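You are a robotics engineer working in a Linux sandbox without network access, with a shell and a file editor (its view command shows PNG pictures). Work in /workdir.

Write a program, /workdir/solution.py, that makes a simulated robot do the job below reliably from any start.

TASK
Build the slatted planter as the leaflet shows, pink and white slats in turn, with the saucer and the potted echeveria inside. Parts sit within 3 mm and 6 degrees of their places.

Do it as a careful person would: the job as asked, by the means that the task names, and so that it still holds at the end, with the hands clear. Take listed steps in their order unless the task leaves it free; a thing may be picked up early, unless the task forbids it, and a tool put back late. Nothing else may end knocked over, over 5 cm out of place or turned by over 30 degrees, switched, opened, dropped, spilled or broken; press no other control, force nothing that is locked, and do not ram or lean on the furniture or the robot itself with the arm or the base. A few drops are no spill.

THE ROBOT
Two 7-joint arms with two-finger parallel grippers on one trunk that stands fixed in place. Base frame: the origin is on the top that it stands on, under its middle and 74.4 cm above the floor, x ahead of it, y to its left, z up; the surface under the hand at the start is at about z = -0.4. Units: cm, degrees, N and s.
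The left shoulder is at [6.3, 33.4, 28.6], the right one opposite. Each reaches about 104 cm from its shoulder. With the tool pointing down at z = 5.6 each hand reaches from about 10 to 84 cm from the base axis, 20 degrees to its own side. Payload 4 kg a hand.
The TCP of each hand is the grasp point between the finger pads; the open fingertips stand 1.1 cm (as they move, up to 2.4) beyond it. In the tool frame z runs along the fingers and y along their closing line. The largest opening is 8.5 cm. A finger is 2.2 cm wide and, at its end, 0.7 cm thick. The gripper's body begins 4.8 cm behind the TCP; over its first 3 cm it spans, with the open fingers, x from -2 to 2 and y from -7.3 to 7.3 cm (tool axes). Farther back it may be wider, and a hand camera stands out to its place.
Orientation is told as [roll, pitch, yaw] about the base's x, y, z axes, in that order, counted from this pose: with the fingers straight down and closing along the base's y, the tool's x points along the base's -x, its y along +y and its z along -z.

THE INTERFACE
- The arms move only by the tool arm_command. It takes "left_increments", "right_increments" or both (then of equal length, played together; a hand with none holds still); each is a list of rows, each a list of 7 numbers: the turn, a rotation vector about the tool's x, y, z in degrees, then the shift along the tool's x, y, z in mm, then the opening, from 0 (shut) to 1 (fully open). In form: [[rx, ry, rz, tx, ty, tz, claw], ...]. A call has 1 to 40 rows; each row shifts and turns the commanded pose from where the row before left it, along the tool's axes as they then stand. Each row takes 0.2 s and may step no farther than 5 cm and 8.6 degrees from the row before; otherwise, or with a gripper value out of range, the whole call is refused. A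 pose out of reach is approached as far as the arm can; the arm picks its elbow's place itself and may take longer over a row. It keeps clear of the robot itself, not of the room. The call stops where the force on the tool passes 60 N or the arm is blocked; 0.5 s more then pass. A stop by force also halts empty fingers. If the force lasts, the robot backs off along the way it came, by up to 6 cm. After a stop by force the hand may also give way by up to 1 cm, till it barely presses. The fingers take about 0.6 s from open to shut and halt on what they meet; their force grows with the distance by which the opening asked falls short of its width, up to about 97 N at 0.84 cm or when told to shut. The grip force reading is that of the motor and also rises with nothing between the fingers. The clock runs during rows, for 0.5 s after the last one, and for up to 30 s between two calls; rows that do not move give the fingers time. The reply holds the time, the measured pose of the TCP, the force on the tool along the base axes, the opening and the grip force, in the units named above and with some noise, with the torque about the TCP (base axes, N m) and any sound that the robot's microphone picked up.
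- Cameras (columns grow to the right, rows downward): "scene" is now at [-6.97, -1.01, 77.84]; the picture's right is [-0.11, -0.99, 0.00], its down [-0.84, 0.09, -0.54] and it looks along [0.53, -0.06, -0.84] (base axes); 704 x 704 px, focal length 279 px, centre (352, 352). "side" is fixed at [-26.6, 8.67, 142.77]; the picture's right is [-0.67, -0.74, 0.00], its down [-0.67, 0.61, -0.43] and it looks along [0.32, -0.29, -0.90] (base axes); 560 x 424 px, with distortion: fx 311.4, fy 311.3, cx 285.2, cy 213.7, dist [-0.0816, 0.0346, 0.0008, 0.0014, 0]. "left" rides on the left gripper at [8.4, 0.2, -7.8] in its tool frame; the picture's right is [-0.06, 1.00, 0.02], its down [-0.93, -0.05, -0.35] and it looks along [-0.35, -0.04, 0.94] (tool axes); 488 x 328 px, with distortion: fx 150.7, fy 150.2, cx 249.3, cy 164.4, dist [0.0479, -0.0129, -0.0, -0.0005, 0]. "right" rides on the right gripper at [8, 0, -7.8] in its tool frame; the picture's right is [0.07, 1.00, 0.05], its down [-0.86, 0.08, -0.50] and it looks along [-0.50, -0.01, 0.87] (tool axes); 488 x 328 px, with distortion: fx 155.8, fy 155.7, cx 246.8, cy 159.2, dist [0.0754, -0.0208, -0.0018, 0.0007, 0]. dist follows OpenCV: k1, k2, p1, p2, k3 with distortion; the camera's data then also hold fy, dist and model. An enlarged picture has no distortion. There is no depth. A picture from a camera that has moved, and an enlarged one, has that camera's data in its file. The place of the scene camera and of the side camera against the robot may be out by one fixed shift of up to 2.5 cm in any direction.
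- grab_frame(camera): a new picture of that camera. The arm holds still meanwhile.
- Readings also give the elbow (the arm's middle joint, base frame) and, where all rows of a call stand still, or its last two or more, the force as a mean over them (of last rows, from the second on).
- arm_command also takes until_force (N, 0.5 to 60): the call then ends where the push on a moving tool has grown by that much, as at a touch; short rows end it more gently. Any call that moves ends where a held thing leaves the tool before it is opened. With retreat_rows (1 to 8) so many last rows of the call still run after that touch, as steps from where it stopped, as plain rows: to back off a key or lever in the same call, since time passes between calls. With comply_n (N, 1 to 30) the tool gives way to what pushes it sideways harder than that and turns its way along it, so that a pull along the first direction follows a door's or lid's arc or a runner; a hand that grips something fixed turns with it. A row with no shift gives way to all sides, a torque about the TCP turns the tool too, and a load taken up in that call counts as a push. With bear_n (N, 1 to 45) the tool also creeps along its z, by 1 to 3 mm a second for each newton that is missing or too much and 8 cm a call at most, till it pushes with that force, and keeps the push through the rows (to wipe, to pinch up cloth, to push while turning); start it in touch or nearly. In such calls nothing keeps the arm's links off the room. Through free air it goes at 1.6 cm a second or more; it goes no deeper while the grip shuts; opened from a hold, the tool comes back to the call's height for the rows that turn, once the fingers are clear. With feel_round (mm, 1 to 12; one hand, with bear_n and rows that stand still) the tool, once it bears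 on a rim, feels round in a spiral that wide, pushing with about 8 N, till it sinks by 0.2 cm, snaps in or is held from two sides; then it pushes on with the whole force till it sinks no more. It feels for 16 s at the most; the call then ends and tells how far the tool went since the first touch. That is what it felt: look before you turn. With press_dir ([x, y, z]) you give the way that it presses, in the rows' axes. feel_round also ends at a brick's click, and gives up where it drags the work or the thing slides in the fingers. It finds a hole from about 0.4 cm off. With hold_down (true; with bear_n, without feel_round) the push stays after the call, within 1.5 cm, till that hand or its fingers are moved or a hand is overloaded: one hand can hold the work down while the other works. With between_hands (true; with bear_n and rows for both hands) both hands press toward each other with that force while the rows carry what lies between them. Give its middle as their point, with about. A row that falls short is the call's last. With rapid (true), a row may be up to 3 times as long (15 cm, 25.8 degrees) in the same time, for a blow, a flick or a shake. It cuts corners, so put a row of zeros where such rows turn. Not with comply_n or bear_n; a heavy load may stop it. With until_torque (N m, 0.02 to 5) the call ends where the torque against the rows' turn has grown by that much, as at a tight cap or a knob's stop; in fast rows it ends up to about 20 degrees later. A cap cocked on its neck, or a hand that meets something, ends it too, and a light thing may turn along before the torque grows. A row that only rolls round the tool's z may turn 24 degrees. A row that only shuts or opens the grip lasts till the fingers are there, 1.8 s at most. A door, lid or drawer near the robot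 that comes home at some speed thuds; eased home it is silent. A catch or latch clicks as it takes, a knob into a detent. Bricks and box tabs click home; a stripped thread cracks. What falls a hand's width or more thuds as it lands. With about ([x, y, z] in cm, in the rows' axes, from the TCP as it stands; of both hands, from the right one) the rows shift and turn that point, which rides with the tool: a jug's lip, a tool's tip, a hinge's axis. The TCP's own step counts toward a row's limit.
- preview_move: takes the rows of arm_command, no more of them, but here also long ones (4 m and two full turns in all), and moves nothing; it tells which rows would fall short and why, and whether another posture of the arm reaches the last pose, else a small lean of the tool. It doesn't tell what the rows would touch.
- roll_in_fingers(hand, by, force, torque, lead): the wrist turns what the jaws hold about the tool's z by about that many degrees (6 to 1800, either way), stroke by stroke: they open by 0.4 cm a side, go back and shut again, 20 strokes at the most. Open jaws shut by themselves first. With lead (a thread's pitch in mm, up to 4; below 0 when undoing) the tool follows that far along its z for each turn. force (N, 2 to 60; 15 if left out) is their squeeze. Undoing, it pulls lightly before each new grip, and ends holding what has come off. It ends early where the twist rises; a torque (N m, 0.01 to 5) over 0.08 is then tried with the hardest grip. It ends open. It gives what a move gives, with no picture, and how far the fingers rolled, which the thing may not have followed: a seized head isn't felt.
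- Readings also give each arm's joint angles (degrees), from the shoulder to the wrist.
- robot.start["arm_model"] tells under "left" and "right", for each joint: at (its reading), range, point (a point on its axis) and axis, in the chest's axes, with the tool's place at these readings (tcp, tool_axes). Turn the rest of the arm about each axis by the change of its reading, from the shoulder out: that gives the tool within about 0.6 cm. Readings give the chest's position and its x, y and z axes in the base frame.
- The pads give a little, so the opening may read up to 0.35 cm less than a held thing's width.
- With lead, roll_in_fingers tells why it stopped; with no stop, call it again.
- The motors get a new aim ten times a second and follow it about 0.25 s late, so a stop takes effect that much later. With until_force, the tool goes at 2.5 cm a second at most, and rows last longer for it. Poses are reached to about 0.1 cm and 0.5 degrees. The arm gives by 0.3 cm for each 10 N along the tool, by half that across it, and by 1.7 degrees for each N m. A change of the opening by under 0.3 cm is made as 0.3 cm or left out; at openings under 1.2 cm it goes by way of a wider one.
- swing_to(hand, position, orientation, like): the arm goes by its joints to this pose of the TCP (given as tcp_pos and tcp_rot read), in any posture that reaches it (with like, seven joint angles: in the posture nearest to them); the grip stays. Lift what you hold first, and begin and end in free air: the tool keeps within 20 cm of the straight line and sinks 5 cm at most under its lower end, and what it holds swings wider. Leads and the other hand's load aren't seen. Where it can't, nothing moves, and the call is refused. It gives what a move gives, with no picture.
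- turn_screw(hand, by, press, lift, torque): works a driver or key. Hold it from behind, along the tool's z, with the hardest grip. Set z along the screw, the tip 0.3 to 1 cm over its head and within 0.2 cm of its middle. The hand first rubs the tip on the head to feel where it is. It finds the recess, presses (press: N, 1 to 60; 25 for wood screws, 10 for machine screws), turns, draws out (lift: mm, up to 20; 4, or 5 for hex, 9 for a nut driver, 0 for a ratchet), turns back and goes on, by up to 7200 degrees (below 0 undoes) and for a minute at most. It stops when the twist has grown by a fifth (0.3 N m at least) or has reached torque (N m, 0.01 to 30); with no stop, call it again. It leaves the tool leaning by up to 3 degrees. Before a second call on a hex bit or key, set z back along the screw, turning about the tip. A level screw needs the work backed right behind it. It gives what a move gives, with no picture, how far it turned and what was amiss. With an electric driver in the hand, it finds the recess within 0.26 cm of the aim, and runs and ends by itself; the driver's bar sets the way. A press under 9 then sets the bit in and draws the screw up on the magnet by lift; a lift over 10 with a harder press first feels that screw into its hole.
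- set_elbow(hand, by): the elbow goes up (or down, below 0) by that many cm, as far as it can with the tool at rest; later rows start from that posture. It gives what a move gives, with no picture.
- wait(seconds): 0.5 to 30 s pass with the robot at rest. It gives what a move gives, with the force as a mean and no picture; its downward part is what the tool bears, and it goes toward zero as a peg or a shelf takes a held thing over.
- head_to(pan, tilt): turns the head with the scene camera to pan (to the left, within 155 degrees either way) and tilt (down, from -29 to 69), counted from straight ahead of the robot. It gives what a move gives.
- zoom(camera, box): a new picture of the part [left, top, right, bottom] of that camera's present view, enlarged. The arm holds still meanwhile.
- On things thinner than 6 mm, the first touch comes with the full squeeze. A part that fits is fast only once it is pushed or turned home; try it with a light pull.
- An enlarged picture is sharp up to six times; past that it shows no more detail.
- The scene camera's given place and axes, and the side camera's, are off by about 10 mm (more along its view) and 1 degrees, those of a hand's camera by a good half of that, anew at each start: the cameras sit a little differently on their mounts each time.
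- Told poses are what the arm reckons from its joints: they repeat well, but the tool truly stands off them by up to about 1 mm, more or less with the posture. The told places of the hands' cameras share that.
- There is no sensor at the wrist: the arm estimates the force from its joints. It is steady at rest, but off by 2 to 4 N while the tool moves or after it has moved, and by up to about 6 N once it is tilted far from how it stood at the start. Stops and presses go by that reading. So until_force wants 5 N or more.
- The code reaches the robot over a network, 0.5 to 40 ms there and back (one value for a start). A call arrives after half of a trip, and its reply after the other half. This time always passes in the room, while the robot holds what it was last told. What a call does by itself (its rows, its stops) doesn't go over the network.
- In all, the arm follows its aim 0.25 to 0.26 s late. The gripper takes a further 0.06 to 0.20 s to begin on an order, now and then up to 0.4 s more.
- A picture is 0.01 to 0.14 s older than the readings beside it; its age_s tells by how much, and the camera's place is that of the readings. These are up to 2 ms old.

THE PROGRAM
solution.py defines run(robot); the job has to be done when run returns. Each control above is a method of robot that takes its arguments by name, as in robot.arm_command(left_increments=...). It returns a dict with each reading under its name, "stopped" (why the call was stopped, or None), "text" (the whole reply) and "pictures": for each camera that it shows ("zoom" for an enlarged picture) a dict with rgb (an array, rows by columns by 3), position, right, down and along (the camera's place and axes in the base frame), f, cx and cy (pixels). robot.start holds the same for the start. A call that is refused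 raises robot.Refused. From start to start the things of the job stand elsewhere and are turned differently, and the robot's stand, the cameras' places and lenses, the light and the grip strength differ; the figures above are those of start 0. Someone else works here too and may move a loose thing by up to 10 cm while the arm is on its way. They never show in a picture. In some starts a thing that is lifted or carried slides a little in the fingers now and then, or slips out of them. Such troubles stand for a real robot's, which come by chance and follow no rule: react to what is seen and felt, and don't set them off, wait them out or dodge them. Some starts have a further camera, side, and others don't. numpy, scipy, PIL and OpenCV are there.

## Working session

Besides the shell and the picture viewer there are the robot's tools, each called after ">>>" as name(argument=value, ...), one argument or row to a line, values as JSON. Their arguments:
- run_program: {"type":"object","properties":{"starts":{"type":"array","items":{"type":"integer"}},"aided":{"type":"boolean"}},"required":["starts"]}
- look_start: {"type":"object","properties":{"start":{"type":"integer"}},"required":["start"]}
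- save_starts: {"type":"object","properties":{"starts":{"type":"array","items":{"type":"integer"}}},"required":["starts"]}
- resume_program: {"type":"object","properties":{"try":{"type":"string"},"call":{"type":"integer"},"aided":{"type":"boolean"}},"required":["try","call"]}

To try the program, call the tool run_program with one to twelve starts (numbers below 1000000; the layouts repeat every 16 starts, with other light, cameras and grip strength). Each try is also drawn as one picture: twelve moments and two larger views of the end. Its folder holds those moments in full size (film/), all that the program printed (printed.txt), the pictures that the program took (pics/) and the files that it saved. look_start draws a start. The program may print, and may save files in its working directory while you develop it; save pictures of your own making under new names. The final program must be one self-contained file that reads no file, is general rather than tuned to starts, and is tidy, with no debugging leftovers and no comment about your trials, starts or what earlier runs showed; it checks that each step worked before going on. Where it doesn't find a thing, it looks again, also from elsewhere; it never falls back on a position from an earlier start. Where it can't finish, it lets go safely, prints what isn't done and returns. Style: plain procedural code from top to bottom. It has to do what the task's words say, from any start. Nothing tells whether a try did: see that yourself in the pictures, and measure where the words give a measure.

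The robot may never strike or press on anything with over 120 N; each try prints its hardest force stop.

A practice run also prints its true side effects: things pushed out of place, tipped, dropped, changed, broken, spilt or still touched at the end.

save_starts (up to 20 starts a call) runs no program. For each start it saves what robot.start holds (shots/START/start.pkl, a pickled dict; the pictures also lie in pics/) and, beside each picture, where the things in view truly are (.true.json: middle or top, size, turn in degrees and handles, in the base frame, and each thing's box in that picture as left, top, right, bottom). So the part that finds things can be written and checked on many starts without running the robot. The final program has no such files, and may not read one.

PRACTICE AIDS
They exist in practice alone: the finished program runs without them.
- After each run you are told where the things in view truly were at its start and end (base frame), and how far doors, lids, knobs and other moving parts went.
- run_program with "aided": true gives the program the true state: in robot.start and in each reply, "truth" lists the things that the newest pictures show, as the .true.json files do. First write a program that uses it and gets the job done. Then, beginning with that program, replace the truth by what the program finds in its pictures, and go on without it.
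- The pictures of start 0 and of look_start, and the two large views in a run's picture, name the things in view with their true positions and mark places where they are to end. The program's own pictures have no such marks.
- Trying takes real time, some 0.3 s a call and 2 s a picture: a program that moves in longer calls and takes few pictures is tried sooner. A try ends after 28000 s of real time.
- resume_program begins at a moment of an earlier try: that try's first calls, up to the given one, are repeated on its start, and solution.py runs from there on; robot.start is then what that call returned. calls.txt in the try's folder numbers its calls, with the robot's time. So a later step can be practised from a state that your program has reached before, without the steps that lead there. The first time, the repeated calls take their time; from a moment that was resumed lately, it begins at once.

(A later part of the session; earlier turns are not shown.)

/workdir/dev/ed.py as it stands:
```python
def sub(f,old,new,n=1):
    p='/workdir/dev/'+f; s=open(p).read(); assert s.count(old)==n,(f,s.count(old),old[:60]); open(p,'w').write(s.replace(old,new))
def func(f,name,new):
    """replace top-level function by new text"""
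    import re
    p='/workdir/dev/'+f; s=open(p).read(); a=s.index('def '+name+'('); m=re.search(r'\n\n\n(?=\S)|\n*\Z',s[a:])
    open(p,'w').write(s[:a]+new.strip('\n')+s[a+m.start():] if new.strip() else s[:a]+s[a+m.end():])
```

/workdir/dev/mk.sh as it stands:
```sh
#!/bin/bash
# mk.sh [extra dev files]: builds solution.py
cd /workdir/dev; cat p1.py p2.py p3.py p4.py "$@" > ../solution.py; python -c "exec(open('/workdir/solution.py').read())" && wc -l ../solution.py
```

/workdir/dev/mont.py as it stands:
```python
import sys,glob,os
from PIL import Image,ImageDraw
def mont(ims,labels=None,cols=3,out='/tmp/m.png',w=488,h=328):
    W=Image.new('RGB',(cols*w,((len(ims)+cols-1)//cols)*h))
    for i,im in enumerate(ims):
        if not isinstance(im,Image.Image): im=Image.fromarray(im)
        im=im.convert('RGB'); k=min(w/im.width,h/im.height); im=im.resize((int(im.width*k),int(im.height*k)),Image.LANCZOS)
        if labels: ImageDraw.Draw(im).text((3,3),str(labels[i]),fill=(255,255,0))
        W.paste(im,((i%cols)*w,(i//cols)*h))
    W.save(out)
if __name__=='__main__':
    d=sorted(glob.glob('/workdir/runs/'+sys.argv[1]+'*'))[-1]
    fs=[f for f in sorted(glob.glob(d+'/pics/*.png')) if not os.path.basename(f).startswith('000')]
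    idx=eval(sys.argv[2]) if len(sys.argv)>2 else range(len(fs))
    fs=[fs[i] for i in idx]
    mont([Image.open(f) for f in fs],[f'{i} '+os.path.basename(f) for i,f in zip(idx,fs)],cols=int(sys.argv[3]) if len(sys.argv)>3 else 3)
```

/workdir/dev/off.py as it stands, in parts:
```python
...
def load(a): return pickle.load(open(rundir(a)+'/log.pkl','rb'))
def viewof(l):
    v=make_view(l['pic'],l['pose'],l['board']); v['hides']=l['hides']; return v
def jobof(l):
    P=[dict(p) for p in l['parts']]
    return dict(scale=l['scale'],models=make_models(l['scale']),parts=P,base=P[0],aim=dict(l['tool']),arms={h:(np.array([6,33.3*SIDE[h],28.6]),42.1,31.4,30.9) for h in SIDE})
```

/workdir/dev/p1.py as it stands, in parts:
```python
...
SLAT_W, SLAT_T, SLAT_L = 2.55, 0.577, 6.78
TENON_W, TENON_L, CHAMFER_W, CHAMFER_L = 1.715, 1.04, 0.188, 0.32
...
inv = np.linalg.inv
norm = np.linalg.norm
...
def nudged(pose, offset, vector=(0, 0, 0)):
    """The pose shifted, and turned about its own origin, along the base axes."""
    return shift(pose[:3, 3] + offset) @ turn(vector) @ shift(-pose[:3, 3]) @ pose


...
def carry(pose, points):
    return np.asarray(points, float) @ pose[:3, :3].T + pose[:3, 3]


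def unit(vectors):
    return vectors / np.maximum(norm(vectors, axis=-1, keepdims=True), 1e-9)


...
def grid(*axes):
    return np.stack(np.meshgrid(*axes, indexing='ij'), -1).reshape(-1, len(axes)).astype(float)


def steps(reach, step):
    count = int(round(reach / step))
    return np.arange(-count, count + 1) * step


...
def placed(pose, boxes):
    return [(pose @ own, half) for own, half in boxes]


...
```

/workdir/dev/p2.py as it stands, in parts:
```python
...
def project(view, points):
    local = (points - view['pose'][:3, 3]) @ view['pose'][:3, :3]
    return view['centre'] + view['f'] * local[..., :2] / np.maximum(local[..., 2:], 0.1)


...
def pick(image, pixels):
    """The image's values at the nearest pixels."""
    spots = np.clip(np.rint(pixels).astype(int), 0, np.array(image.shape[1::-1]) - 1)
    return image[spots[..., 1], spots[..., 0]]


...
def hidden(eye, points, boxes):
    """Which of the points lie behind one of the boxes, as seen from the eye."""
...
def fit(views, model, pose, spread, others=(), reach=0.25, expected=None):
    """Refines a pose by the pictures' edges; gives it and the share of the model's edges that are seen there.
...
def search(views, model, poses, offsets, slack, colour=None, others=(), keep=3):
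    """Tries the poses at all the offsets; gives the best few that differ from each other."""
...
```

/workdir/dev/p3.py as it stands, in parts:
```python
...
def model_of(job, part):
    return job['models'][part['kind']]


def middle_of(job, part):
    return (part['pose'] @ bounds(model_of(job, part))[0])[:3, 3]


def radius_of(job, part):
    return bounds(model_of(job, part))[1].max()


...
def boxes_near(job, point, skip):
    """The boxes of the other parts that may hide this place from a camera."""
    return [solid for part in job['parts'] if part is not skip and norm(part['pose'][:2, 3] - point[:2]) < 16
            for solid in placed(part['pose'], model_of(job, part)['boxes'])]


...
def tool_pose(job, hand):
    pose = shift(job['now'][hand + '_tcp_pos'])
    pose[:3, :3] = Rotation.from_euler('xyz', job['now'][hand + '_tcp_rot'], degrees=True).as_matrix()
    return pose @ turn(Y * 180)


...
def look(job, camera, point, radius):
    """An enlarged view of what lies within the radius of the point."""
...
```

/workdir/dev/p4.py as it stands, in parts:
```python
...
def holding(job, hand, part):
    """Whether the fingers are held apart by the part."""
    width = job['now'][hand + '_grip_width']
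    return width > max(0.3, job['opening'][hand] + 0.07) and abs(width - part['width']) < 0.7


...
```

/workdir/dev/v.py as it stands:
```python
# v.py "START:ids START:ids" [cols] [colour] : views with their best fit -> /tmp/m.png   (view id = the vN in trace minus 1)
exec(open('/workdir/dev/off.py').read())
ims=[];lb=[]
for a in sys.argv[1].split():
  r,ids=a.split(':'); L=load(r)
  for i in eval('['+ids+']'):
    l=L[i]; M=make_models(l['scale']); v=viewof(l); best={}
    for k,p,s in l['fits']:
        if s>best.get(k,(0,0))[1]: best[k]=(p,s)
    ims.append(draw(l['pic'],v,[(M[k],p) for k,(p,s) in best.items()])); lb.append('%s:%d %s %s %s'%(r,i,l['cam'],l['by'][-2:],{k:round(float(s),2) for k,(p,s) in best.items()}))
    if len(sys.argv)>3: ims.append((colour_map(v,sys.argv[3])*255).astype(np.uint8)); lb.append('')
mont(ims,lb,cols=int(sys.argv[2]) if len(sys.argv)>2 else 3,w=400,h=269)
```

>>> run_program(
  starts=[2,5,6,12,13,15,17,19,26,27,30,39],
  aided=true,
)

```text
start 2: the program ran to its end; ended at 374 s after 263 calls; force stops 0; side effects: none; picture: runs/012_start2/film.png
truly, at the start (base frame, cm): pink slat middle [23.8, 20.7, 4.3], turned -86.0 degrees; white slat middle [22.9, 32.4, 4.3], turned 94.0 degrees; pink slat middle [23.2, 28.5, 4.3], turned 94.0 degrees; white slat middle [26.0, -8.6, 4.3], turned -86.0 degrees; pink slat middle [25.7, -4.7, 4.3], turned 94.0 degrees; white slat middle [26.3, -12.5, 4.3], turned 94.0 degrees; pink slat middle [23.5, 24.6, 4.3], turned 94.0 degrees; white slat middle [26.6, -16.4, 4.3], turned 94.0 degrees; top ring middle [35.3, 28.7, 1.9], turned -71.0 degrees; drip saucer middle [44.2, 12.0, 1.6], turned 30.0 degrees; potted echeveria middle [36.9, -19.4, 5.6], turned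 82.0 degrees; brush pot middle [41.4, 65.6, 4.5], turned -17.0 degrees; planter base middle [29.4, 8.4, 1.4], turned -86.0 degrees; planter project board middle [33.1, 8.7, 0.9], turned -86.0 degrees; planter leaflet middle [60.0, 9.3, 13.0], turned -87.0 degrees; yellow t-shirt middle [21.3, 63.6, 3.2], its own corners (two of the hem, then the upper outer ends) [[15.5, 60.6, -0.1], [20.2, 65.7, -0.1], [32.0, 63.3, -0.1], [24.0, 59.8, -0.2]], the middle of its top edge [23.1, 61.5, 7.4], 17% lying open
truly, at the end (base frame, cm): pink slat middle [29.1, 12.1, 4.6], turned 5.0 degrees; white slat middle [25.7, 15.8, 0.9], turned 164.0 degrees; pink slat middle [25.7, 7.9, 4.6], turned 95.0 degrees; white slat middle [26.0, -8.6, 4.3], turned -86.0 degrees; pink slat middle [29.9, 4.5, 4.6], turned 6.0 degrees; white slat middle [26.3, -12.5, 4.3], turned 94.0 degrees; pink slat middle [33.3, 8.7, 4.6], turned -85.0 degrees; white slat middle [26.6, -16.4, 4.3], turned 94.0 degrees; top ring middle [35.3, 28.7, 1.9], turned -71.0 degrees; drip saucer middle [29.5, 8.2, 2.3], turned 36.0 degrees; potted echeveria middle [36.9, -19.4, 5.6], turned 82.0 degrees; yellow t-shirt middle [21.3, 63.6, 3.2], its own corners (two of the hem, then the upper outer ends) [[15.5, 60.6, -0.1], [20.2, 65.7, -0.1], [32.0, 63.3, -0.1], [24.0, 59.8, -0.2]], the middle of its top edge [23.1, 61.5, 7.4], 17% lying open; brush pot middle [41.4, 65.6, 4.5], turned -17.0 degrees; clear tub middle [-2.1, 58.9, 6.3], turned -49.0 degrees
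The white slat slipped out of the fingers.
Not done; still to be built in: white slat, white slat, white slat, white slat, top ring, potted echeveria.

start 5: the program ran to its end; ended at 458 s after 387 calls; force stops 0; side effects: none; picture: runs/012_start5/film.png
truly, at the start (base frame, cm): pink slat middle [25.1, -22.4, 4.0], turned -99.0 degrees; white slat middle [31.4, 18.2, 4.0], turned 81.0 degrees; pink slat middle [30.2, 10.5, 4.0], turned -99.0 degrees; white slat middle [30.8, 14.3, 4.0], turned -99.0 degrees; pink slat middle [25.7, -18.5, 4.0], turned 81.0 degrees; white slat middle [24.5, -26.2, 4.0], turned 81.0 degrees; pink slat middle [29.6, 6.6, 4.0], turned -99.0 degrees; white slat middle [23.9, -30.1, 4.0], turned 81.0 degrees; top ring middle [41.1, 10.3, 1.6], turned -71.0 degrees; drip saucer middle [45.4, -24.5, 1.3], turned 114.0 degrees; potted echeveria middle [31.1, -34.3, 5.3], turned 7.0 degrees; cactus middle [57.3, -56.8, 7.5], turned 69.0 degrees; planter leaflet middle [62.9, -11.4, 12.7], turned -99.0 degrees; planter project board middle [35.9, -7.2, 0.5], turned -99.0 degrees; planter base middle [32.2, -6.7, 1.1], turned -99.0 degrees; cactus middle [70.1, 20.4, 7.5], turned -157.0 degrees
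truly, at the end (base frame, cm): pink slat middle [28.4, -6.1, 4.3], turned -99.0 degrees; white slat middle [29.1, -9.0, 4.3], turned 125.0 degrees; pink slat middle [32.8, -3.0, 4.3], turned 170.0 degrees; white slat middle [30.0, -3.6, 4.3], turned -144.0 degrees; pink slat middle [31.6, -10.5, 4.3], turned -9.0 degrees; white slat middle [34.4, -9.8, 4.3], turned 36.0 degrees; pink slat middle [35.9, -7.4, 4.3], turned -100.0 degrees; white slat middle [35.3, -4.5, 4.3], turned 125.0 degrees; top ring middle [32.2, -6.8, 7.1], turned -54.0 degrees; drip saucer middle [32.2, -6.7, 1.9], turned 14.0 degrees; potted echeveria middle [32.2, -6.8, 6.3], turned 58.0 degrees; yellow t-shirt middle [37.0, 48.9, 2.9], its own corners (two of the hem, then the upper outer ends) [[30.7, 47.4, -0.4], [36.4, 51.3, -0.4], [47.3, 46.2, -0.4], [38.8, 44.6, -0.5]], the middle of its top edge [38.2, 46.5, 7.1], 17% lying open; cactus middle [57.3, -56.8, 7.5], turned 69.0 degrees; clear tub middle [60.9, 44.1, 6.0], turned 37.0 degrees
The planter is built.

start 6: the program ran to its end; ended at 479 s after 384 calls; force stops 0; side effects: none; picture: runs/012_start6/film.png
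truly, at the start (base frame, cm): pink slat middle [33.3, 27.3, 3.8], turned -103.0 degrees; white slat middle [35.1, 35.1, 3.8], turned -103.0 degrees; pink slat middle [24.0, -13.2, 3.8], turned -103.0 degrees; white slat middle [32.4, 23.5, 3.8], turned 77.0 degrees; pink slat middle [26.6, -1.7, 3.8], turned 77.0 degrees; white slat middle [34.2, 31.2, 3.8], turned 77.0 degrees; pink slat middle [24.8, -9.4, 3.8], turned 77.0 degrees; white slat middle [25.7, -5.5, 3.8], turned 77.0 degrees; top ring middle [46.6, 25.2, 1.3], turned 74.0 degrees; drip saucer middle [35.9, -3.2, 1.0], turned 59.0 degrees; potted echeveria middle [29.7, -17.5, 5.1], turned 38.0 degrees; planter base middle [34.1, 9.8, 0.8], turned -103.0 degrees; planter project board middle [37.8, 9.0, 0.3], turned -103.0 degrees; planter leaflet middle [64.4, 4.6, 12.4], turned -102.0 degrees
truly, at the end (base frame, cm): pink slat middle [38.0, 9.0, 4.0], turned 76.0 degrees; white slat middle [30.9, 7.9, 4.0], turned 120.0 degrees; pink slat middle [30.5, 10.9, 4.0], turned -103.0 degrees; white slat middle [32.2, 13.2, 4.0], turned -149.0 degrees; pink slat middle [35.2, 13.7, 4.0], turned 166.0 degrees; white slat middle [37.6, 11.9, 4.0], turned -59.0 degrees; pink slat middle [33.3, 6.2, 4.0], turned -13.0 degrees; white slat middle [36.2, 6.6, 4.0], turned -149.0 degrees; top ring middle [34.2, 9.9, 6.9], turned 31.0 degrees; drip saucer middle [34.2, 10.0, 1.7], turned 90.0 degrees; potted echeveria middle [34.2, 10.0, 6.1], turned 70.0 degrees; brush pot middle [16.1, 63.0, 3.9], turned -104.0 degrees; yellow t-shirt middle [42.9, 64.9, 2.6], its own corners (two of the hem, then the upper outer ends) [[36.5, 63.8, -0.7], [42.5, 67.3, -0.7], [53.0, 61.5, -0.7], [44.4, 60.5, -0.8]],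 the middle of its top edge [43.9, 62.4, 6.8], 17% lying open
The planter is built.

start 12: the program ran to its end; ended at 469 s after 381 calls; force stops 0; side effects: none; picture: runs/012_start12/film.png
truly, at the start (base frame, cm): pink slat middle [28.1, 21.1, 4.7], turned 83.0 degrees; white slat middle [23.5, -13.6, 4.7], turned -97.0 degrees; pink slat middle [28.6, 25.2, 4.7], turned 83.0 degrees; white slat middle [27.6, 17.0, 4.7], turned 83.0 degrees; pink slat middle [24.1, -9.5, 4.7], turned 83.0 degrees; white slat middle [23.0, -17.7, 4.7], turned 83.0 degrees; pink slat middle [29.2, 29.2, 4.7], turned -97.0 degrees; white slat middle [22.5, -21.7, 4.7], turned 83.0 degrees; top ring middle [41.4, 21.4, 2.2], turned 83.0 degrees; drip saucer middle [45.6, -9.0, 1.8], turned -98.0 degrees; potted echeveria middle [37.0, -24.7, 6.0], turned 101.0 degrees; planter leaflet middle [60.9, -2.6, 13.1], turned -98.0 degrees; cactus middle [58.1, 57.0, 7.9], turned -67.0 degrees; yellow t-shirt middle [34.3, 58.7, 3.4], its own corners (two of the hem, then the upper outer ends) [[28.0, 57.1, 0.0], [33.6, 61.1, 0.0], [44.6, 56.3, 0.0], [36.2, 54.5, 0.0]], the middle of its top edge [35.5, 56.4, 7.5], 17% lying open; planter project board middle [34.5, 2.6, 1.0], turned -97.0 degrees; planter base middle [30.7, 3.1, 1.6], turned -97.0 degrees
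truly, at the end (base frame, cm): pink slat middle [31.0, 7.1, 5.0], turned 173.0 degrees; white slat middle [33.0, -0.1, 5.0], turned -142.0 degrees; pink slat middle [34.5, 2.6, 5.0], turned 83.0 degrees; white slat middle [33.7, 5.6, 5.0], turned 127.0 degrees; pink slat middle [26.6, 3.6, 5.0], turned 83.0 degrees; white slat middle [28.1, 6.3, 5.0], turned 38.0 degrees; pink slat middle [30.0, -0.9, 5.0], turned -7.0 degrees; white slat middle [27.4, 0.7, 5.0], turned 128.0 degrees; top ring middle [30.5, 3.1, 7.9], turned 38.0 degrees; drip saucer middle [30.5, 3.1, 2.5], turned 164.0 degrees; potted echeveria middle [30.6, 3.1, 7.1], turned 138.0 degrees; yellow t-shirt middle [34.3, 58.7, 3.4], its own corners (two of the hem, then the upper outer ends) [[28.0, 57.1, 0.0], [33.6, 61.1, 0.0], [44.6, 56.3, 0.0], [36.2, 54.5, 0.0]], the middle of its top edge [35.5, 56.4, 7.5], 17% lying open; clear tub middle [12.0, 63.6, 6.4], turned 111.0 degrees; cactus middle [58.1, 57.0, 7.9], turned -67.0 degrees
The planter is built.

start 13: the program ran to its end; ended at 944 s after 690 calls; force stops 0; side effects: none; picture: runs/012_start13/film.png
truly, at the start (base frame, cm): pink slat middle [24.6, -11.2, 4.0], turned -99.0 degrees; white slat middle [29.2, 19.4, 4.0], turned 81.0 degrees; pink slat middle [29.8, 23.4, 4.0], turned 81.0 degrees; white slat middle [30.5, 27.5, 4.0], turned 81.0 degrees; pink slat middle [28.6, 15.3, 4.0], turned -99.0 degrees; white slat middle [24.0, -15.2, 4.0], turned 81.0 degrees; pink slat middle [23.4, -19.3, 4.0], turned 81.0 degrees; white slat middle [22.7, -23.3, 4.0], turned 81.0 degrees; top ring middle [43.1, 21.2, 1.5], turned 35.0 degrees; drip saucer middle [40.7, -3.0, 1.2], turned -163.0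 degrees; potted echeveria middle [32.8, -23.6, 5.4], turned 118.0 degrees; planter leaflet middle [61.6, -2.6, 12.5], turned -99.0 degrees; planter base middle [31.4, 1.3, 1.0], turned -99.0 degrees; planter project board middle [35.3, 0.8, 0.4], turned -99.0 degrees
truly, at the end (base frame, cm): pink slat middle [35.3, 0.7, 4.3], turned -97.0 degrees; white slat middle [28.1, -1.2, 4.3], turned 128.0 degrees; pink slat middle [30.8, -2.7, 4.3], turned 173.0 degrees; white slat middle [34.4, 3.7, 4.3], turned 128.0 degrees; pink slat middle [31.8, 5.2, 4.3], turned -7.0 degrees; white slat middle [33.7, -1.9, 4.3], turned 38.0 degrees; pink slat middle [27.3, 1.7, 4.3], turned 82.0 degrees; white slat middle [28.8, 4.4, 4.3], turned 38.0 degrees; top ring middle [31.2, 1.3, 7.3], turned -7.0 degrees; drip saucer middle [31.3, 1.3, 1.9], turned -111.0 degrees; potted echeveria middle [31.3, 1.1, 6.4], turned 154.0 degrees; yellow t-shirt middle [36.2, 56.9, 2.7], its own corners (two of the hem, then the upper outer ends) [[29.9, 55.3, -0.7], [35.5, 59.3, -0.7], [46.5, 54.2, -0.6], [38.0, 52.6, -0.7]], the middle of its top edge [37.4, 54.5, 6.9], 17% lying open
The planter is built.

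start 15: the program ran to its end; ended at 476 s after 388 calls; force stops 0; side effects: none; picture: runs/012_start15/film.png
truly, at the start (base frame, cm): pink slat middle [31.0, -22.8, 4.4], turned 98.0 degrees; white slat middle [24.3, 22.8, 4.4], turned -82.0 degrees; pink slat middle [24.9, 18.8, 4.4], turned 98.0 degrees; white slat middle [29.8, -14.9, 4.4], turned 98.0 degrees; pink slat middle [26.1, 10.9, 4.4], turned 98.0 degrees; white slat middle [25.5, 14.8, 4.4], turned -82.0 degrees; pink slat middle [30.4, -18.9, 4.4], turned 98.0 degrees; white slat middle [31.6, -26.8, 4.4], turned 98.0 degrees; top ring middle [36.3, 18.8, 2.0], turned -62.0 degrees; drip saucer middle [45.9, 3.7, 1.7], turned 18.0 degrees; potted echeveria middle [47.7, -21.8, 5.8], turned 56.0 degrees; planter leaflet middle [63.4, 3.1, 13.0], turned -82.0 degrees; planter project board middle [36.4, -0.8, 0.9], turned -82.0 degrees; planter base middle [32.7, -1.3, 1.5], turned -82.0 degrees; cactus middle [60.9, 45.3, 7.8], turned 130.0 degrees
truly, at the end (base frame, cm): pink slat middle [36.4, -0.9, 4.7], turned 97.0 degrees; white slat middle [30.2, -4.5, 4.7], turned -38.0 degrees; pink slat middle [28.7, -2.0, 4.7], turned 98.0 degrees; white slat middle [35.6, -3.8, 4.7], turned 53.0 degrees; pink slat middle [32.0, 2.5, 4.7], turned -172.0 degrees; white slat middle [34.9, 1.7, 4.7], turned -37.0 degrees; pink slat middle [33.1, -5.3, 4.7], turned 8.0 degrees; white slat middle [29.4, 0.9, 4.7], turned 52.0 degrees; top ring middle [32.5, -1.4, 7.6], turned -82.0 degrees; drip saucer middle [32.5, -1.5, 2.4], turned 11.0 degrees; potted echeveria middle [32.4, -1.4, 6.8], turned 94.0 degrees; yellow t-shirt middle [20.9, 53.2, 3.3], its own corners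 (two of the hem, then the upper outer ends) [[15.4, 49.9, -0.1], [19.7, 55.3, -0.1], [31.6, 53.6, -0.1], [23.9, 49.6, -0.1]], the middle of its top edge [22.8, 51.2, 7.5], 17% lying open; clear tub middle [46.9, 59.4, 6.3], turned -69.0 degrees; cactus middle [1.9, 50.1, 7.8], turned -174.0 degrees; cactus middle [60.9, 45.3, 7.8], turned 130.0 degrees
The planter is built.

start 17: the program ran to its end; ended at 517 s after 402 calls; force stops 0; side effects: none; picture: runs/012_start17/film.png
truly, at the start (base frame, cm): pink slat middle [23.4, 18.5, 4.5], turned -78.0 degrees; white slat middle [24.3, 14.4, 4.5], turned -79.0 degrees; pink slat middle [25.2, 10.4, 4.5], turned 103.0 degrees; white slat middle [26.1, 6.3, 4.5], turned 103.0 degrees; pink slat middle [32.0, -20.1, 4.5], turned 103.0 degrees; white slat middle [33.8, -28.2, 4.5], turned 103.0 degrees; pink slat middle [32.9, -24.1, 4.5], turned 103.0 degrees; white slat middle [34.7, -32.2, 4.5], turned -77.0 degrees; top ring middle [39.5, 15.5, 2.0], turned -93.0 degrees; drip saucer middle [50.2, -13.5, 1.6], turned 117.0 degrees; potted echeveria middle [53.8, -27.1, 5.9], turned 96.0 degrees; planter leaflet middle [64.4, 1.0, 12.9], turned -77.0 degrees; planter project board middle [37.8, -4.9, 0.8], turned -77.0 degrees; planter base middle [33.9, -5.8, 1.4], turned -77.0 degrees
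truly, at the end (base frame, cm): pink slat middle [37.8, -5.1, 4.8], turned -77.0 degrees; white slat middle [36.0, -2.5, 4.8], turned -32.0 degrees; pink slat middle [32.9, -2.0, 4.8], turned 13.0 degrees; white slat middle [31.7, -9.4, 4.8], turned -32.0 degrees; pink slat middle [29.9, -6.9, 4.8], turned 103.0 degrees; white slat middle [37.3, -8.1, 4.8], turned -122.0 degrees; pink slat middle [34.8, -9.9, 4.8], turned 13.0 degrees; white slat middle [30.4, -3.8, 4.8], turned 59.0 degrees; top ring middle [33.9, -6.0, 7.8], turned -122.0 degrees; drip saucer middle [33.9, -5.9, 2.3], turned 99.0 degrees; potted echeveria middle [33.8, -5.9, 7.0], turned 141.0 degrees; cactus middle [14.4, -54.8, 7.7], turned -95.0 degrees; yellow t-shirt middle [18.3, 47.7, 3.2], its own corners (two of the hem, then the upper outer ends) [[12.9, 44.0, -0.2], [16.8, 49.7, -0.2], [28.8, 49.0, -0.2], [21.5, 44.4, -0.2]], the middle of its top edge [20.3, 45.9, 7.3], 17% lying open; brush pot middle [48.3, 54.0, 4.4], turned -54.0 degrees
The white slat slipped out of the fingers.
The planter is built.

start 19: the program ran to its end; ended at 499 s after 408 calls; force stops 0; side effects: none; picture: runs/012_start19/film.png
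truly, at the start (base frame, cm): pink slat middle [26.1, 11.5, 4.5], turned -82.0 degrees; white slat middle [30.5, -18.4, 4.5], turned -82.0 degrees; pink slat middle [24.9, 19.5, 4.5], turned 98.0 degrees; white slat middle [31.1, -22.4, 4.5], turned -82.0 degrees; pink slat middle [31.7, -26.4, 4.5], turned 98.0 degrees; white slat middle [24.4, 23.5, 4.5], turned -82.0 degrees; pink slat middle [25.5, 15.5, 4.5], turned -82.0 degrees; white slat middle [29.9, -14.4, 4.5], turned 98.0 degrees; top ring middle [38.0, 19.4, 2.1], turned 98.0 degrees; drip saucer middle [43.2, 3.8, 1.8], turned 95.0 degrees; potted echeveria middle [38.0, -30.3, 5.9], turned -121.0 degrees; planter base middle [32.8, -0.8, 1.6], turned -82.0 degrees; planter project board middle [36.5, -0.2, 1.0], turned -82.0 degrees; planter leaflet middle [62.4, 9.4, 13.1], turned -81.0 degrees
truly, at the end (base frame, cm): pink slat middle [36.6, -0.3, 4.8], turned -82.0 degrees; white slat middle [35.8, -3.3, 4.8], turned -128.0 degrees; pink slat middle [28.8, -1.3, 4.8], turned 97.0 degrees; white slat middle [29.6, 1.6, 4.8], turned -129.0 degrees; pink slat middle [33.2, -4.7, 4.8], turned 6.0 degrees; white slat middle [35.1, 2.3, 4.8], turned -37.0 degrees; pink slat middle [32.2, 3.1, 4.8], turned 7.0 degrees; white slat middle [30.3, -4.0, 4.8], turned -38.0 degrees; top ring middle [32.7, -0.8, 7.7], turned 52.0 degrees; drip saucer middle [32.7, -0.9, 2.4], turned 57.0 degrees; potted echeveria middle [32.7, -0.9, 6.9], turned -69.0 degrees; yellow t-shirt middle [21.0, 53.7, 3.3], its own corners (two of the hem, then the upper outer ends) [[15.4, 50.4, 0.0], [19.7, 55.8, 0.0], [31.6, 54.2, 0.0], [24.0, 50.2, -0.1]], the middle of its top edge [22.9, 51.8, 7.5], 17% lying open
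The planter is built.

start 26: the program ran to its end; ended at 464 s after 385 calls; force stops 0; side effects: none; picture: runs/012_start26/film.png
truly, at the start (base frame, cm): pink slat middle [21.2, -17.2, 3.7], turned 77.0 degrees; white slat middle [23.8, -5.7, 3.7], turned -103.0 degrees; pink slat middle [29.5, 19.2, 3.7], turned 79.0 degrees; white slat middle [31.3, 26.9, 3.7], turned -103.0 degrees; pink slat middle [30.4, 23.1, 3.7], turned -103.0 degrees; white slat middle [22.1, -13.3, 3.7], turned 77.0 degrees; pink slat middle [22.9, -9.5, 3.7], turned 77.0 degrees; white slat middle [32.1, 30.7, 3.7], turned 77.0 degrees; top ring middle [44.9, 21.8, 1.3], turned 98.0 degrees; drip saucer middle [46.4, -1.4, 1.0], turned 135.0 degrees; potted echeveria middle [32.0, -25.1, 5.0], turned -51.0 degrees; planter leaflet middle [63.4, 7.9, 12.4], turned -102.0 degrees; planter base middle [31.2, 5.7, 0.8], turned -103.0 degrees; planter project board middle [34.9, 4.9, 0.2], turned -103.0 degrees
truly, at the end (base frame, cm): pink slat middle [27.5, 6.6, 4.0], turned 78.0 degrees; white slat middle [33.3, 2.6, 4.0], turned -148.0 degrees; pink slat middle [32.1, 9.5, 4.0], turned 168.0 degrees; white slat middle [34.5, 7.9, 4.0], turned -57.0 degrees; pink slat middle [30.4, 2.1, 4.0], turned -12.0 degrees; white slat middle [29.2, 9.0, 4.0], turned 32.0 degrees; pink slat middle [35.0, 5.0, 4.0], turned 77.0 degrees; white slat middle [28.0, 3.8, 4.0], turned -57.0 degrees; top ring middle [31.2, 5.8, 6.8], turned 77.0 degrees; drip saucer middle [31.3, 5.8, 1.6], turned 32.0 degrees; potted echeveria middle [31.3, 5.8, 6.0], turned -4.0 degrees; yellow t-shirt middle [39.9, 60.8, 2.6], its own corners (two of the hem, then the upper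 outer ends) [[33.5, 59.7, -0.8], [39.4, 63.2, -0.8], [49.9, 57.4, -0.7], [41.4, 56.5, -0.8]], the middle of its top edge [40.9, 58.3, 6.8], 17% lying open
The planter is built.

start 27: the program ran to its end; ended at 488 s after 412 calls; force stops 0; side effects: none; picture: runs/012_start27/film.png
truly, at the start (base frame, cm): pink slat middle [21.2, -21.9, 4.3], turned -96.0 degrees; white slat middle [25.9, 23.3, 4.3], turned 84.0 degrees; pink slat middle [25.5, 19.3, 4.3], turned 84.0 degrees; white slat middle [22.4, -10.1, 4.3], turned 84.0 degrees; pink slat middle [25.1, 15.4, 4.3], turned 84.0 degrees; white slat middle [22.0, -14.1, 4.3], turned 84.0 degrees; pink slat middle [21.6, -18.0, 4.3], turned 84.0 degrees; white slat middle [26.3, 27.2, 4.3], turned 83.0 degrees; top ring middle [37.4, 20.5, 1.9], turned -73.0 degrees; drip saucer middle [38.0, 0.2, 1.6], turned -70.0 degrees; potted echeveria middle [37.2, -24.6, 5.6], turned 180.0 degrees; planter leaflet middle [58.1, -7.1, 13.0], turned -97.0 degrees; planter project board middle [32.2, 1.8, 0.8], turned -96.0 degrees; planter base middle [28.4, 2.1, 1.4], turned -96.0 degrees
truly, at the end (base frame, cm): pink slat middle [27.9, -1.8, 4.6], turned 172.0 degrees; white slat middle [25.4, -0.3, 4.6], turned 127.0 degrees; pink slat middle [32.3, 1.5, 4.6], turned 82.0 degrees; white slat middle [31.5, 4.4, 4.6], turned 127.0 degrees; pink slat middle [28.9, 5.9, 4.6], turned 172.0 degrees; white slat middle [30.8, -1.0, 4.6], turned 37.0 degrees; pink slat middle [24.6, 2.6, 4.6], turned 82.0 degrees; white slat middle [26.1, 5.1, 4.6], turned -143.0 degrees; top ring middle [28.4, 2.1, 7.5], turned -98.0 degrees; drip saucer middle [28.5, 2.0, 2.3], turned -17.0 degrees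; potted echeveria middle [28.5, 2.0, 6.7], turned -142.0 degrees; yellow t-shirt middle [30.4, 57.9, 3.2], its own corners (two of the hem, then the upper outer ends) [[24.2, 56.0, -0.1], [29.7, 60.2, -0.1], [40.9, 55.7, -0.1], [32.4, 53.7, -0.2]], the middle of its top edge [31.8, 55.5, 7.4], 17% lying open; cactus middle [10.2, 55.4, 7.8], turned 132.0 degrees; clear tub middle [54.0, 56.9, 6.3], turned -39.0 degrees
The planter is built.

start 30: the program ran to its end; ended at 536 s after 432 calls; force stops 0; side effects: pc plant was dropped, not set down; picture: runs/012_start30/film.png
truly, at the start (base frame, cm): pink slat middle [26.2, -19.4, 4.7], turned 83.0 degrees; white slat middle [31.0, 19.7, 4.7], turned 83.0 degrees; pink slat middle [31.5, 23.8, 4.7], turned 83.0 degrees; white slat middle [30.5, 15.6, 4.7], turned 83.0 degrees; pink slat middle [25.7, -23.6, 4.7], turned -97.0 degrees; white slat middle [32.0, 27.9, 4.7], turned 83.0 degrees; pink slat middle [26.7, -15.3, 4.7], turned 83.0 degrees; white slat middle [27.2, -11.2, 4.7], turned -97.0 degrees; top ring middle [44.4, 20.1, 2.2], turned 57.0 degrees; drip saucer middle [45.9, 2.7, 1.8], turned -127.0 degrees; potted echeveria middle [43.4, -28.3, 6.1], turned 137.0 degrees; planter base middle [33.7, 1.6, 1.6], turned -97.0 degrees; planter project board middle [37.7, 1.1, 1.0], turned -97.0 degrees; planter leaflet middle [64.6, -0.5, 13.1], turned -97.0 degrees
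truly, at the end (base frame, cm): pink slat middle [33.1, -2.3, 5.0], turned -9.0 degrees; white slat middle [36.9, 4.1, 5.0], turned 127.0 degrees; pink slat middle [34.3, 5.7, 5.0], turned 171.0 degrees; white slat middle [31.3, 5.0, 5.0], turned -143.0 degrees; pink slat middle [29.7, 2.2, 5.0], turned -99.0 degrees; white slat middle [30.5, -0.7, 5.0], turned 126.0 degrees; pink slat middle [37.7, 1.1, 5.0], turned 82.0 degrees; white slat middle [36.1, -1.5, 5.0], turned -144.0 degrees; top ring middle [33.7, 1.7, 8.0], turned 37.0 degrees; drip saucer middle [33.6, 1.8, 2.5], turned -120.0 degrees; potted echeveria middle [39.6, -10.2, 3.4], turned 176.0 degrees; yellow t-shirt middle [36.8, 57.3, 3.3], its own corners (two of the hem, then the upper outer ends) [[30.6, 55.5, 0.0], [36.2, 59.6, 0.0], [47.2, 54.9, 0.0], [38.8, 53.1, -0.1]], the middle of its top edge [38.1, 54.9, 7.5], 17% lying open; brush pot middle [64.4, 50.7, 4.6], turned -20.0 degrees
The potted echeveria slipped out of the fingers.
Not done; still to be built in: potted echeveria.

start 39: the program ran to its end; ended at 519 s after 410 calls; force stops 0; side effects: none; picture: runs/012_start39/film.png
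truly, at the start (base frame, cm): pink slat middle [21.4, 23.1, 4.4], turned 100.0 degrees; white slat middle [22.8, 14.9, 4.4], turned 100.0 degrees; pink slat middle [22.1, 19.0, 4.4], turned 100.0 degrees; white slat middle [23.5, 10.8, 4.4], turned 100.0 degrees; pink slat middle [30.1, -28.4, 4.4], turned -80.0 degrees; white slat middle [28.0, -16.1, 4.4], turned -80.0 degrees; pink slat middle [29.4, -24.3, 4.4], turned 100.0 degrees; white slat middle [28.7, -20.2, 4.4], turned 100.0 degrees; top ring middle [34.7, 18.3, 1.8], turned -101.0 degrees; drip saucer middle [47.1, -3.6, 1.5], turned -68.0 degrees; potted echeveria middle [41.9, -28.8, 5.8], turned -48.0 degrees; planter leaflet middle [61.5, 3.4, 12.8], turned -80.0 degrees; planter project board middle [34.6, -1.1, 0.7], turned -80.0 degrees; planter base middle [30.6, -1.8, 1.3], turned -80.0 degrees; window handle middle [75.4, 10.5, 63.2], turned to 0.0 degrees (shut 0.0, open 90.0)
truly, at the end (base frame, cm): pink slat middle [34.5, -1.1, 4.7], turned 100.0 degrees; white slat middle [32.9, 1.5, 4.7], turned 145.0 degrees; pink slat middle [29.8, 2.2, 4.7], turned -170.0 degrees; white slat middle [28.2, -5.1, 4.7], turned 145.0 degrees; pink slat middle [31.3, -5.8, 4.7], turned -169.0 degrees; white slat middle [27.2, 0.5, 4.7], turned -125.0 degrees; pink slat middle [26.5, -2.5, 4.7], turned 99.0 degrees; white slat middle [33.9, -4.1, 4.7], turned 56.0 degrees; top ring middle [30.5, -1.8, 7.7], turned -125.0 degrees; drip saucer middle [30.5, -1.9, 2.2], turned -54.0 degrees; potted echeveria middle [30.6, -1.8, 6.9], turned 8.0 degrees; cactus middle [38.8, 58.7, 7.6], turned 117.0 degrees; yellow t-shirt middle [17.8, 52.4, 3.0], its own corners (two of the hem, then the upper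 outer ends) [[12.3, 49.0, -0.4], [16.5, 54.5, -0.4], [28.4, 53.1, -0.4], [20.8, 49.0, -0.4]], the middle of its top edge [19.7, 50.5, 7.2], 17% lying open
truly, parts that move: window handle turns from 0 (shut) to 90 (open) degrees: 0 at the start, 0 to 0 on the way, 0 at the end
The planter is built.
```

```bash
cd /workdir
python dev/sm.py 012 7 | cut -c1-165
```

```text
== start2 27
slat/pink 226.3 v43 held True change [ 0.13 0.01 1.24 0.56 0.58 -1.2 ] shares [0.63 0.64 0.7 0.7 ] w 0.55 21.5 TRUE-EST [-0.05 0.04 1.22] tilt 0
slat/pink 227.3 v44 held True change [-0.01 -0.02 -0. 0.14 0. -0.37] shares [0.66 0.68 0.68 0.65] w 0.55 21.0 TRUE-EST [0.05 0.09 1.27] tilt 1
slat/pink 232.4 v45 lower_into left -> -0.32
slat/white 304.3 v58 DROP at 30.18 12.34 15.77
slat/white 304.3 v58 carry_to right slat/white@[22.89 32.42 4.39] -> False
slat/white 306.6 v58 > seek slat/white@[30.19 12.42 12.58]
slat/white 322.9 v62 choose_grip slat/white@[25.66 15.8 0.81] -> None
== start6 1
slat/white 380.7 v90 held True change [-0. 0.04 0.21 -0.33 -0.19 -0.32] shares [0.51 0.6 0.57 0.64] w 0.57 24.1 TRUE-EST [-0.01 -0.01 0. ] tilt 0
== start13 21
slat/white 313.2 v76 > seek slat/white@[ 23.94 -15.2 3.95]
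slat/white 360.7 v87 lower_into right -> 0.85
slat/white 367.6 v90 lower_into right -> 0.92
slat/white 374.4 v93 lower_into right -> 0.95
slat/white 380.9 v96 lower_into right -> 1.17
slat/white 387.3 v99 lower_into right -> 1.18
slat/white 392.1 v102 lower_into right -> 0.94
== start17 4
slat/white 380.4 v83 DROP at 24.34 14.38 15.86
slat/white 380.4 v83 carry_to left slat/white@[24.3 14.44 4.54] -> False
slat/white 382.9 v83 > seek slat/white@[24.32 14.37 12.47]
pot/clay 495.7 v107 held True change [ 0.05 0.04 0.51 0.03 -0. -0.18] shares [0.36 0.93 0.62 0.92] w 5.57 20.0 TRUE-EST [-0.03 -0.02 -0.14] tilt 1
== start19 6
slat/pink 141.5 v28 held True change [-0. -0. -0.54 -0.29 -0.3 0.05] shares [0.61 0.63 0.68 0.54] w 0.55 92.1 TRUE-EST [-0.02 -0. -0.39] tilt 0
slat/pink 148.9 v29 lower_into left -> 0.47
slat/pink 150.2 v30 held True change [ 0.01 -0. 0. -0.34 -0.01 -0.04] shares [0.62 0.66 0.65 0.58] w 0.55 92.4 TRUE-EST [-0.06 -0.01 -0.31] tilt 1
slat/pink 151.2 v31 held True change [ 0. 0.01 0.55 -0.3 0.85 0.02] shares [0.56 0.71 0.69 0.54] w 0.55 92.5 TRUE-EST [-0.05 -0.01 0.17] tilt 1
slat/white 358.2 v83 lower_into right -> 0.87
slat/white 401.6 v92 held True change [ 0. -0.01 0.09 0.11 1.18 0.01] shares [0.64 0.8 0.74 0.53] w 0.55 92.8 TRUE-EST [0.02 0.01 0.27] tilt 0
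== start27 10
slat/pink 197.3 v46 held True change [-0. 0.03 1.19 0.4 0.06 -1.44] shares [0.68 0.68 0.75 0.57] w 0.56 30.1 TRUE-EST [ 0.03 -0.01 1.11] tilt 1
slat/pink 201.4 v47 lower_into left -> -0.36
slat/pink 226.5 v53 held True change [-0. 0. 0.3 -0.07 -0.05 -0.76] shares [0.62 0.64 0.66 0.68] w 0.56 30.6 TRUE-EST [ 0.07 -0.05 0.33] tilt 0
slat/pink 232.8 v55 lower_into left -> 0.68
slat/pink 239.8 v58 lower_into left -> 0.70
slat/pink 246.5 v61 lower_into left -> 0.94
slat/pink 253.4 v64 lower_into left -> 0.69
== start30 25
slat/pink 181.2 v41 > seek slat/pink@[ 26.77 -15.28 4.77]
pot/clay 485.3 v104 DROP at 38.08 -11.26 19.79
pot/clay 485.3 v104 carry_to right pot/clay@[ 43.44 -28.32 9.19] -> False
pot/clay 487.8 v104 > seek pot/clay@[ 38.01 -11.28 19.22]
pot/clay 496.6 v110 choose_grip pot/clay@[39.59 -7.13 3.7 ] -> None
pot/clay 505.8 v112 choose_grip pot/clay@[39.59 -7.12 3.79] -> None
pot/clay 505.8 v112 choose_grip pot/clay@[39.59 -7.12 3.79] -> None
== start39 2
saucer/blue 98.9 v18 close_on left saucer/blue@[47.05 -3.62 2.57] -> False
saucer/blue 119.4 v20 > seek saucer/blue@[47.05 -3.62 2.57]
```

```bash
cd /workdir; python dev/v.py "2:42,58,59 19:27 27:52 13:74,75,85 30:39,40,107 39:17" 4; grep -A14 "> seek" runs/012_start13/trace.txt | grep -v "pot/" | tr -s ' ' | cut -c1-150 | head -12; grep -B1 "> seek" runs/012_start{13,30}/trace.txt -h| grep "match" | tr -s ' ' | cut -c1-150 | head -4
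```

```text
 313.2 v76 > seek slat/white@[ 23.94 -15.2 3.95]
 314.8 v77 match slat/white@[ 23.94 -15.2 3.95] -> ([ 4.23 -29.43 -0.66 71.6 63.5 63.3 ] 0.41) cpu2
 314.8 v77 likely_places slat/white@[ 23.94 -15.2 3.95] -> [1] cpu2
 320.8 v80 match slat/white@[ 23.94 -15.2 3.95] -> ([ 23.94 -15.16 4.03 0.39 0.27 80.83] 0.64) cpu16
 320.8 v80 match slat/white@[ 23.94 -15.2 3.95] -> ([ 23.97 -15.16 4.02 0.29 -0.27 80.73] 0.58) 
 320.8 v80 identify slat/white@[ 23.94 -15.2 3.95] -> True cpu16
 320.8 v80 seek slat/white@[ 23.94 -15.2 3.95] -> True cpu19
 320.8 v80 choose_grip slat/white@[ 23.97 -15.16 4.02] -> (0.62 right grip([ 0. -0. -3.4 -0. -0. -180. ] w0.59 o2.5 True)) 
 339.6 v82 match slat/white@[ 23.97 -15.16 4.02] -> ([ 23.94 -15.19 4.07 0.21 0.45 81.09] 0.52) 
 339.6 v83 choose_grip slat/white@[ 23.94 -15.19 4.07] -> (0.62 right grip([ 0. -0. -3.4 -0. -0. -180. ] w0.59 o2.5 True)) 
--
 417.7 v110 > seek slat/white@[39.55 -8.04 3.61]
 313.2 v76 match slat/white@[ 23.94 -15.2 3.95] -> ([ 23.9 -15.21 4.12 0.95 0.03 81.6 ] 0.48) 
 417.7 v110 match slat/white@[39.55 -8.04 3.61] -> ([39.53 -7.99 3.56 0.09 -0.04 31.79] 0.46) 
 508.3 v134 match slat/white@[28.93 4.53 4.96] -> ([28.85 4.54 4.75 -1.49 0.22 36.88] 0.49) 
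 551.5 v140 match slat/white@[28.88 4.47 4.26] -> ([28.88 4.48 4.38 0.75 0.29 35.64] 0.40) 
```

View /tmp/m.png

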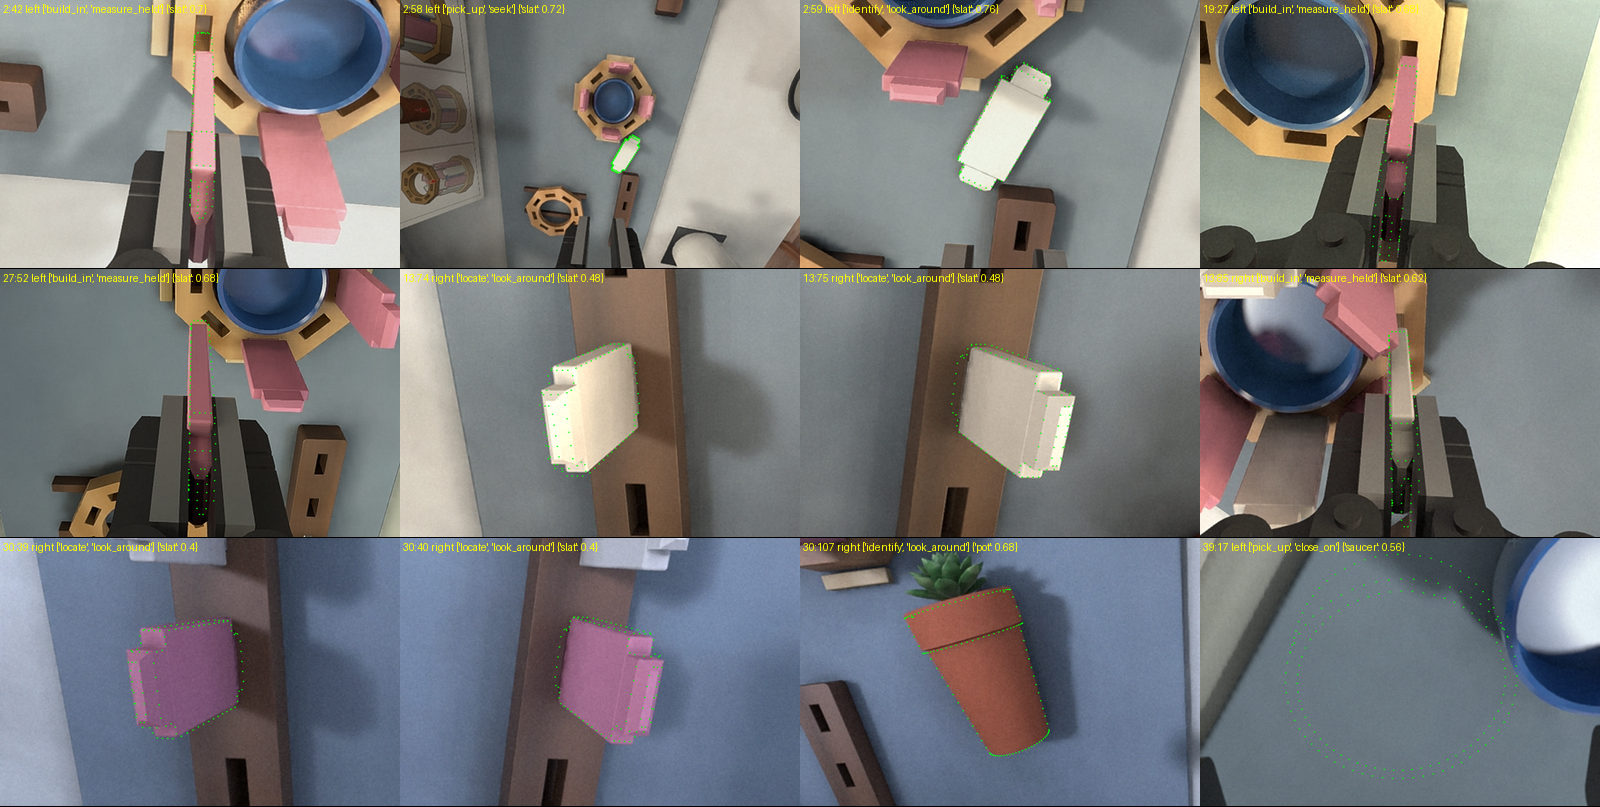

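```bash
cd /workdir; python - <<'E'
exec(open('/workdir/dev/ed.py').read())
func('p4.py','measure_held','''
def slide_of(view, held, down, scale):
    """How far a slat that shows only its narrow side has slid: that side is plain, and ends at the shoulders."""
    side = np.sign(carry(inv(held), view['pose'][:3, 3])[0])
    strip = grid([side * SLAT_W / 2], (-0.1, 0, 0.1), np.linspace(-1, 1, 100) * (SLAT_L / 2 - TENON_L)) * scale
    slides, scores = np.arange(-0.9, 2.0, 0.02), []
    for slide in slides:
        points = carry(held, strip) + slide * down
        pixels = project(view, points)
        slope = sum(pick(slopes, pixels) * way for slopes, way in zip(view['slopes'], unit(pixels[99] - pixels[0])))
        slope[hidden(view['pose'][:3, 3], points, view['hides'])] = 0
        slope = norm(slope.reshape(3, 100, 3).mean(0), axis=1)
        clear = slope / (slope + 0.03)
        scores.append(clear[0] + clear[-1] - clear[7:-7].max() - 0.15 * min(1, abs(slide) / 0.3))
    return slides[np.argmax(scores)]


def measure_held(job, hand, part):
    """Sees how the part sits in the fingers, where it may have slid; tells whether it is still there."""
    if not holding(job, hand, part):
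        return False
    tool, model, held = tool_pose(job, hand), model_of(job, part), part['held']
    part['pose'], down = tool @ held, -tool[2, :3]
    view = look(job, hand, middle_of(job, part), radius_of(job, part) + 0.8)
    view['pose'] = inv(tool) @ view['pose']
    view['hides'] = placed(inv(tool), view['hides'] + boxes_near(job, tool[:3, 3], part))
    if part['kind'] == 'slat' and abs(held[1, 1]) > 0.9:
        slide = slide_of(view, held, down, job['scale'])
        held, _ = fit([view], model, nudged(held, down * slide * (abs(slide) > 0.17)), (0.002, 0.15, 0.002, 0.5, 0.01, 0.5))
    else:
        tilted = [nudged(held, 0, X * tilt) for tilt in (steps(12, 4) if part['kind'] == 'ring' else [0])]
        held, share = fit([view], model, held, (0.04, 0.15, 0.02, 0.5, 0.1, 1))
        for guess in search([view], model, tilted, np.outer(np.arange(-0.6, 1.6, 0.1), down), 0.1):
            pose, seen = fit([view], model, guess, (0.3, 0.3, 1, 8, 8, 3))
            if seen > share + 0.05:
                held, share = pose, seen
    part['held'], part['pose'] = held, tool @ held
    return True
''')
E
cat > dev/t8.py <<'E'
exec(open('/workdir/dev/off.py').read())
R=[]
for d in sorted(glob.glob('/workdir/runs/%s_*'%sys.argv[1])):
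    L=pickle.load(open(d+'/log.pkl','rb')); held=None
    for i,l in enumerate(L):
        if l['by'][-1]=='close_on': held=None
        if l['by'][-1]!='measure_held': continue
        tool=l['tool'][l['cam']]; p=min([p for p in l['parts'] if 'held' in p and 'seat' not in p],key=lambda p:norm(p['pose'][:3,3]-tool[:3,3]))
        if p['kind']!='slat' or abs(p['held'][1,1])<.9: continue
        if held is None: held=p['held']; job=jobof(l)
        T=[x for x in l['truth'] if 'slat' in x['name']]
        if not T: continue
        c=(tool@held)[:3,3]; e=min((x['centre']-c for x in T),key=norm)
        if norm(e)>2.5: continue
        job['parts']=l['parts']; v=viewof(l); v['pose']=inv(tool)@v['pose']; v['hides']=placed(inv(tool),v['hides']+boxes_near(job,tool[:3,3],p))
        s=slide_of(v,held,-tool[2,:3],l['scale']); R.append((s,-e[2],e@tool[:3,0]))
        if abs(s+e[2])>.25 or abs(e@tool[:3,0])>.2: print(d[-7:],i,p['colour'],np.array(R[-1]))
R=np.array(R); print(len(R),np.percentile(R[:,0]-R[:,1],[1,10,50,90,99]),np.percentile(R[:,1],[1,10,50,90,99]),np.percentile(R[:,2],[1,10,50,90,99]))
E
time python dev/t8.py 012 | tail -25
```

```text
218 [-0.19 -0.12 -0.01  0.12  0.23] [-0.17 -0.11  0.    0.09  0.2 ] [-0.13 -0.06 -0.    0.05  0.1 ]
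real	0m49.073s
user	0m48.446s
sys	0m0.562s
```

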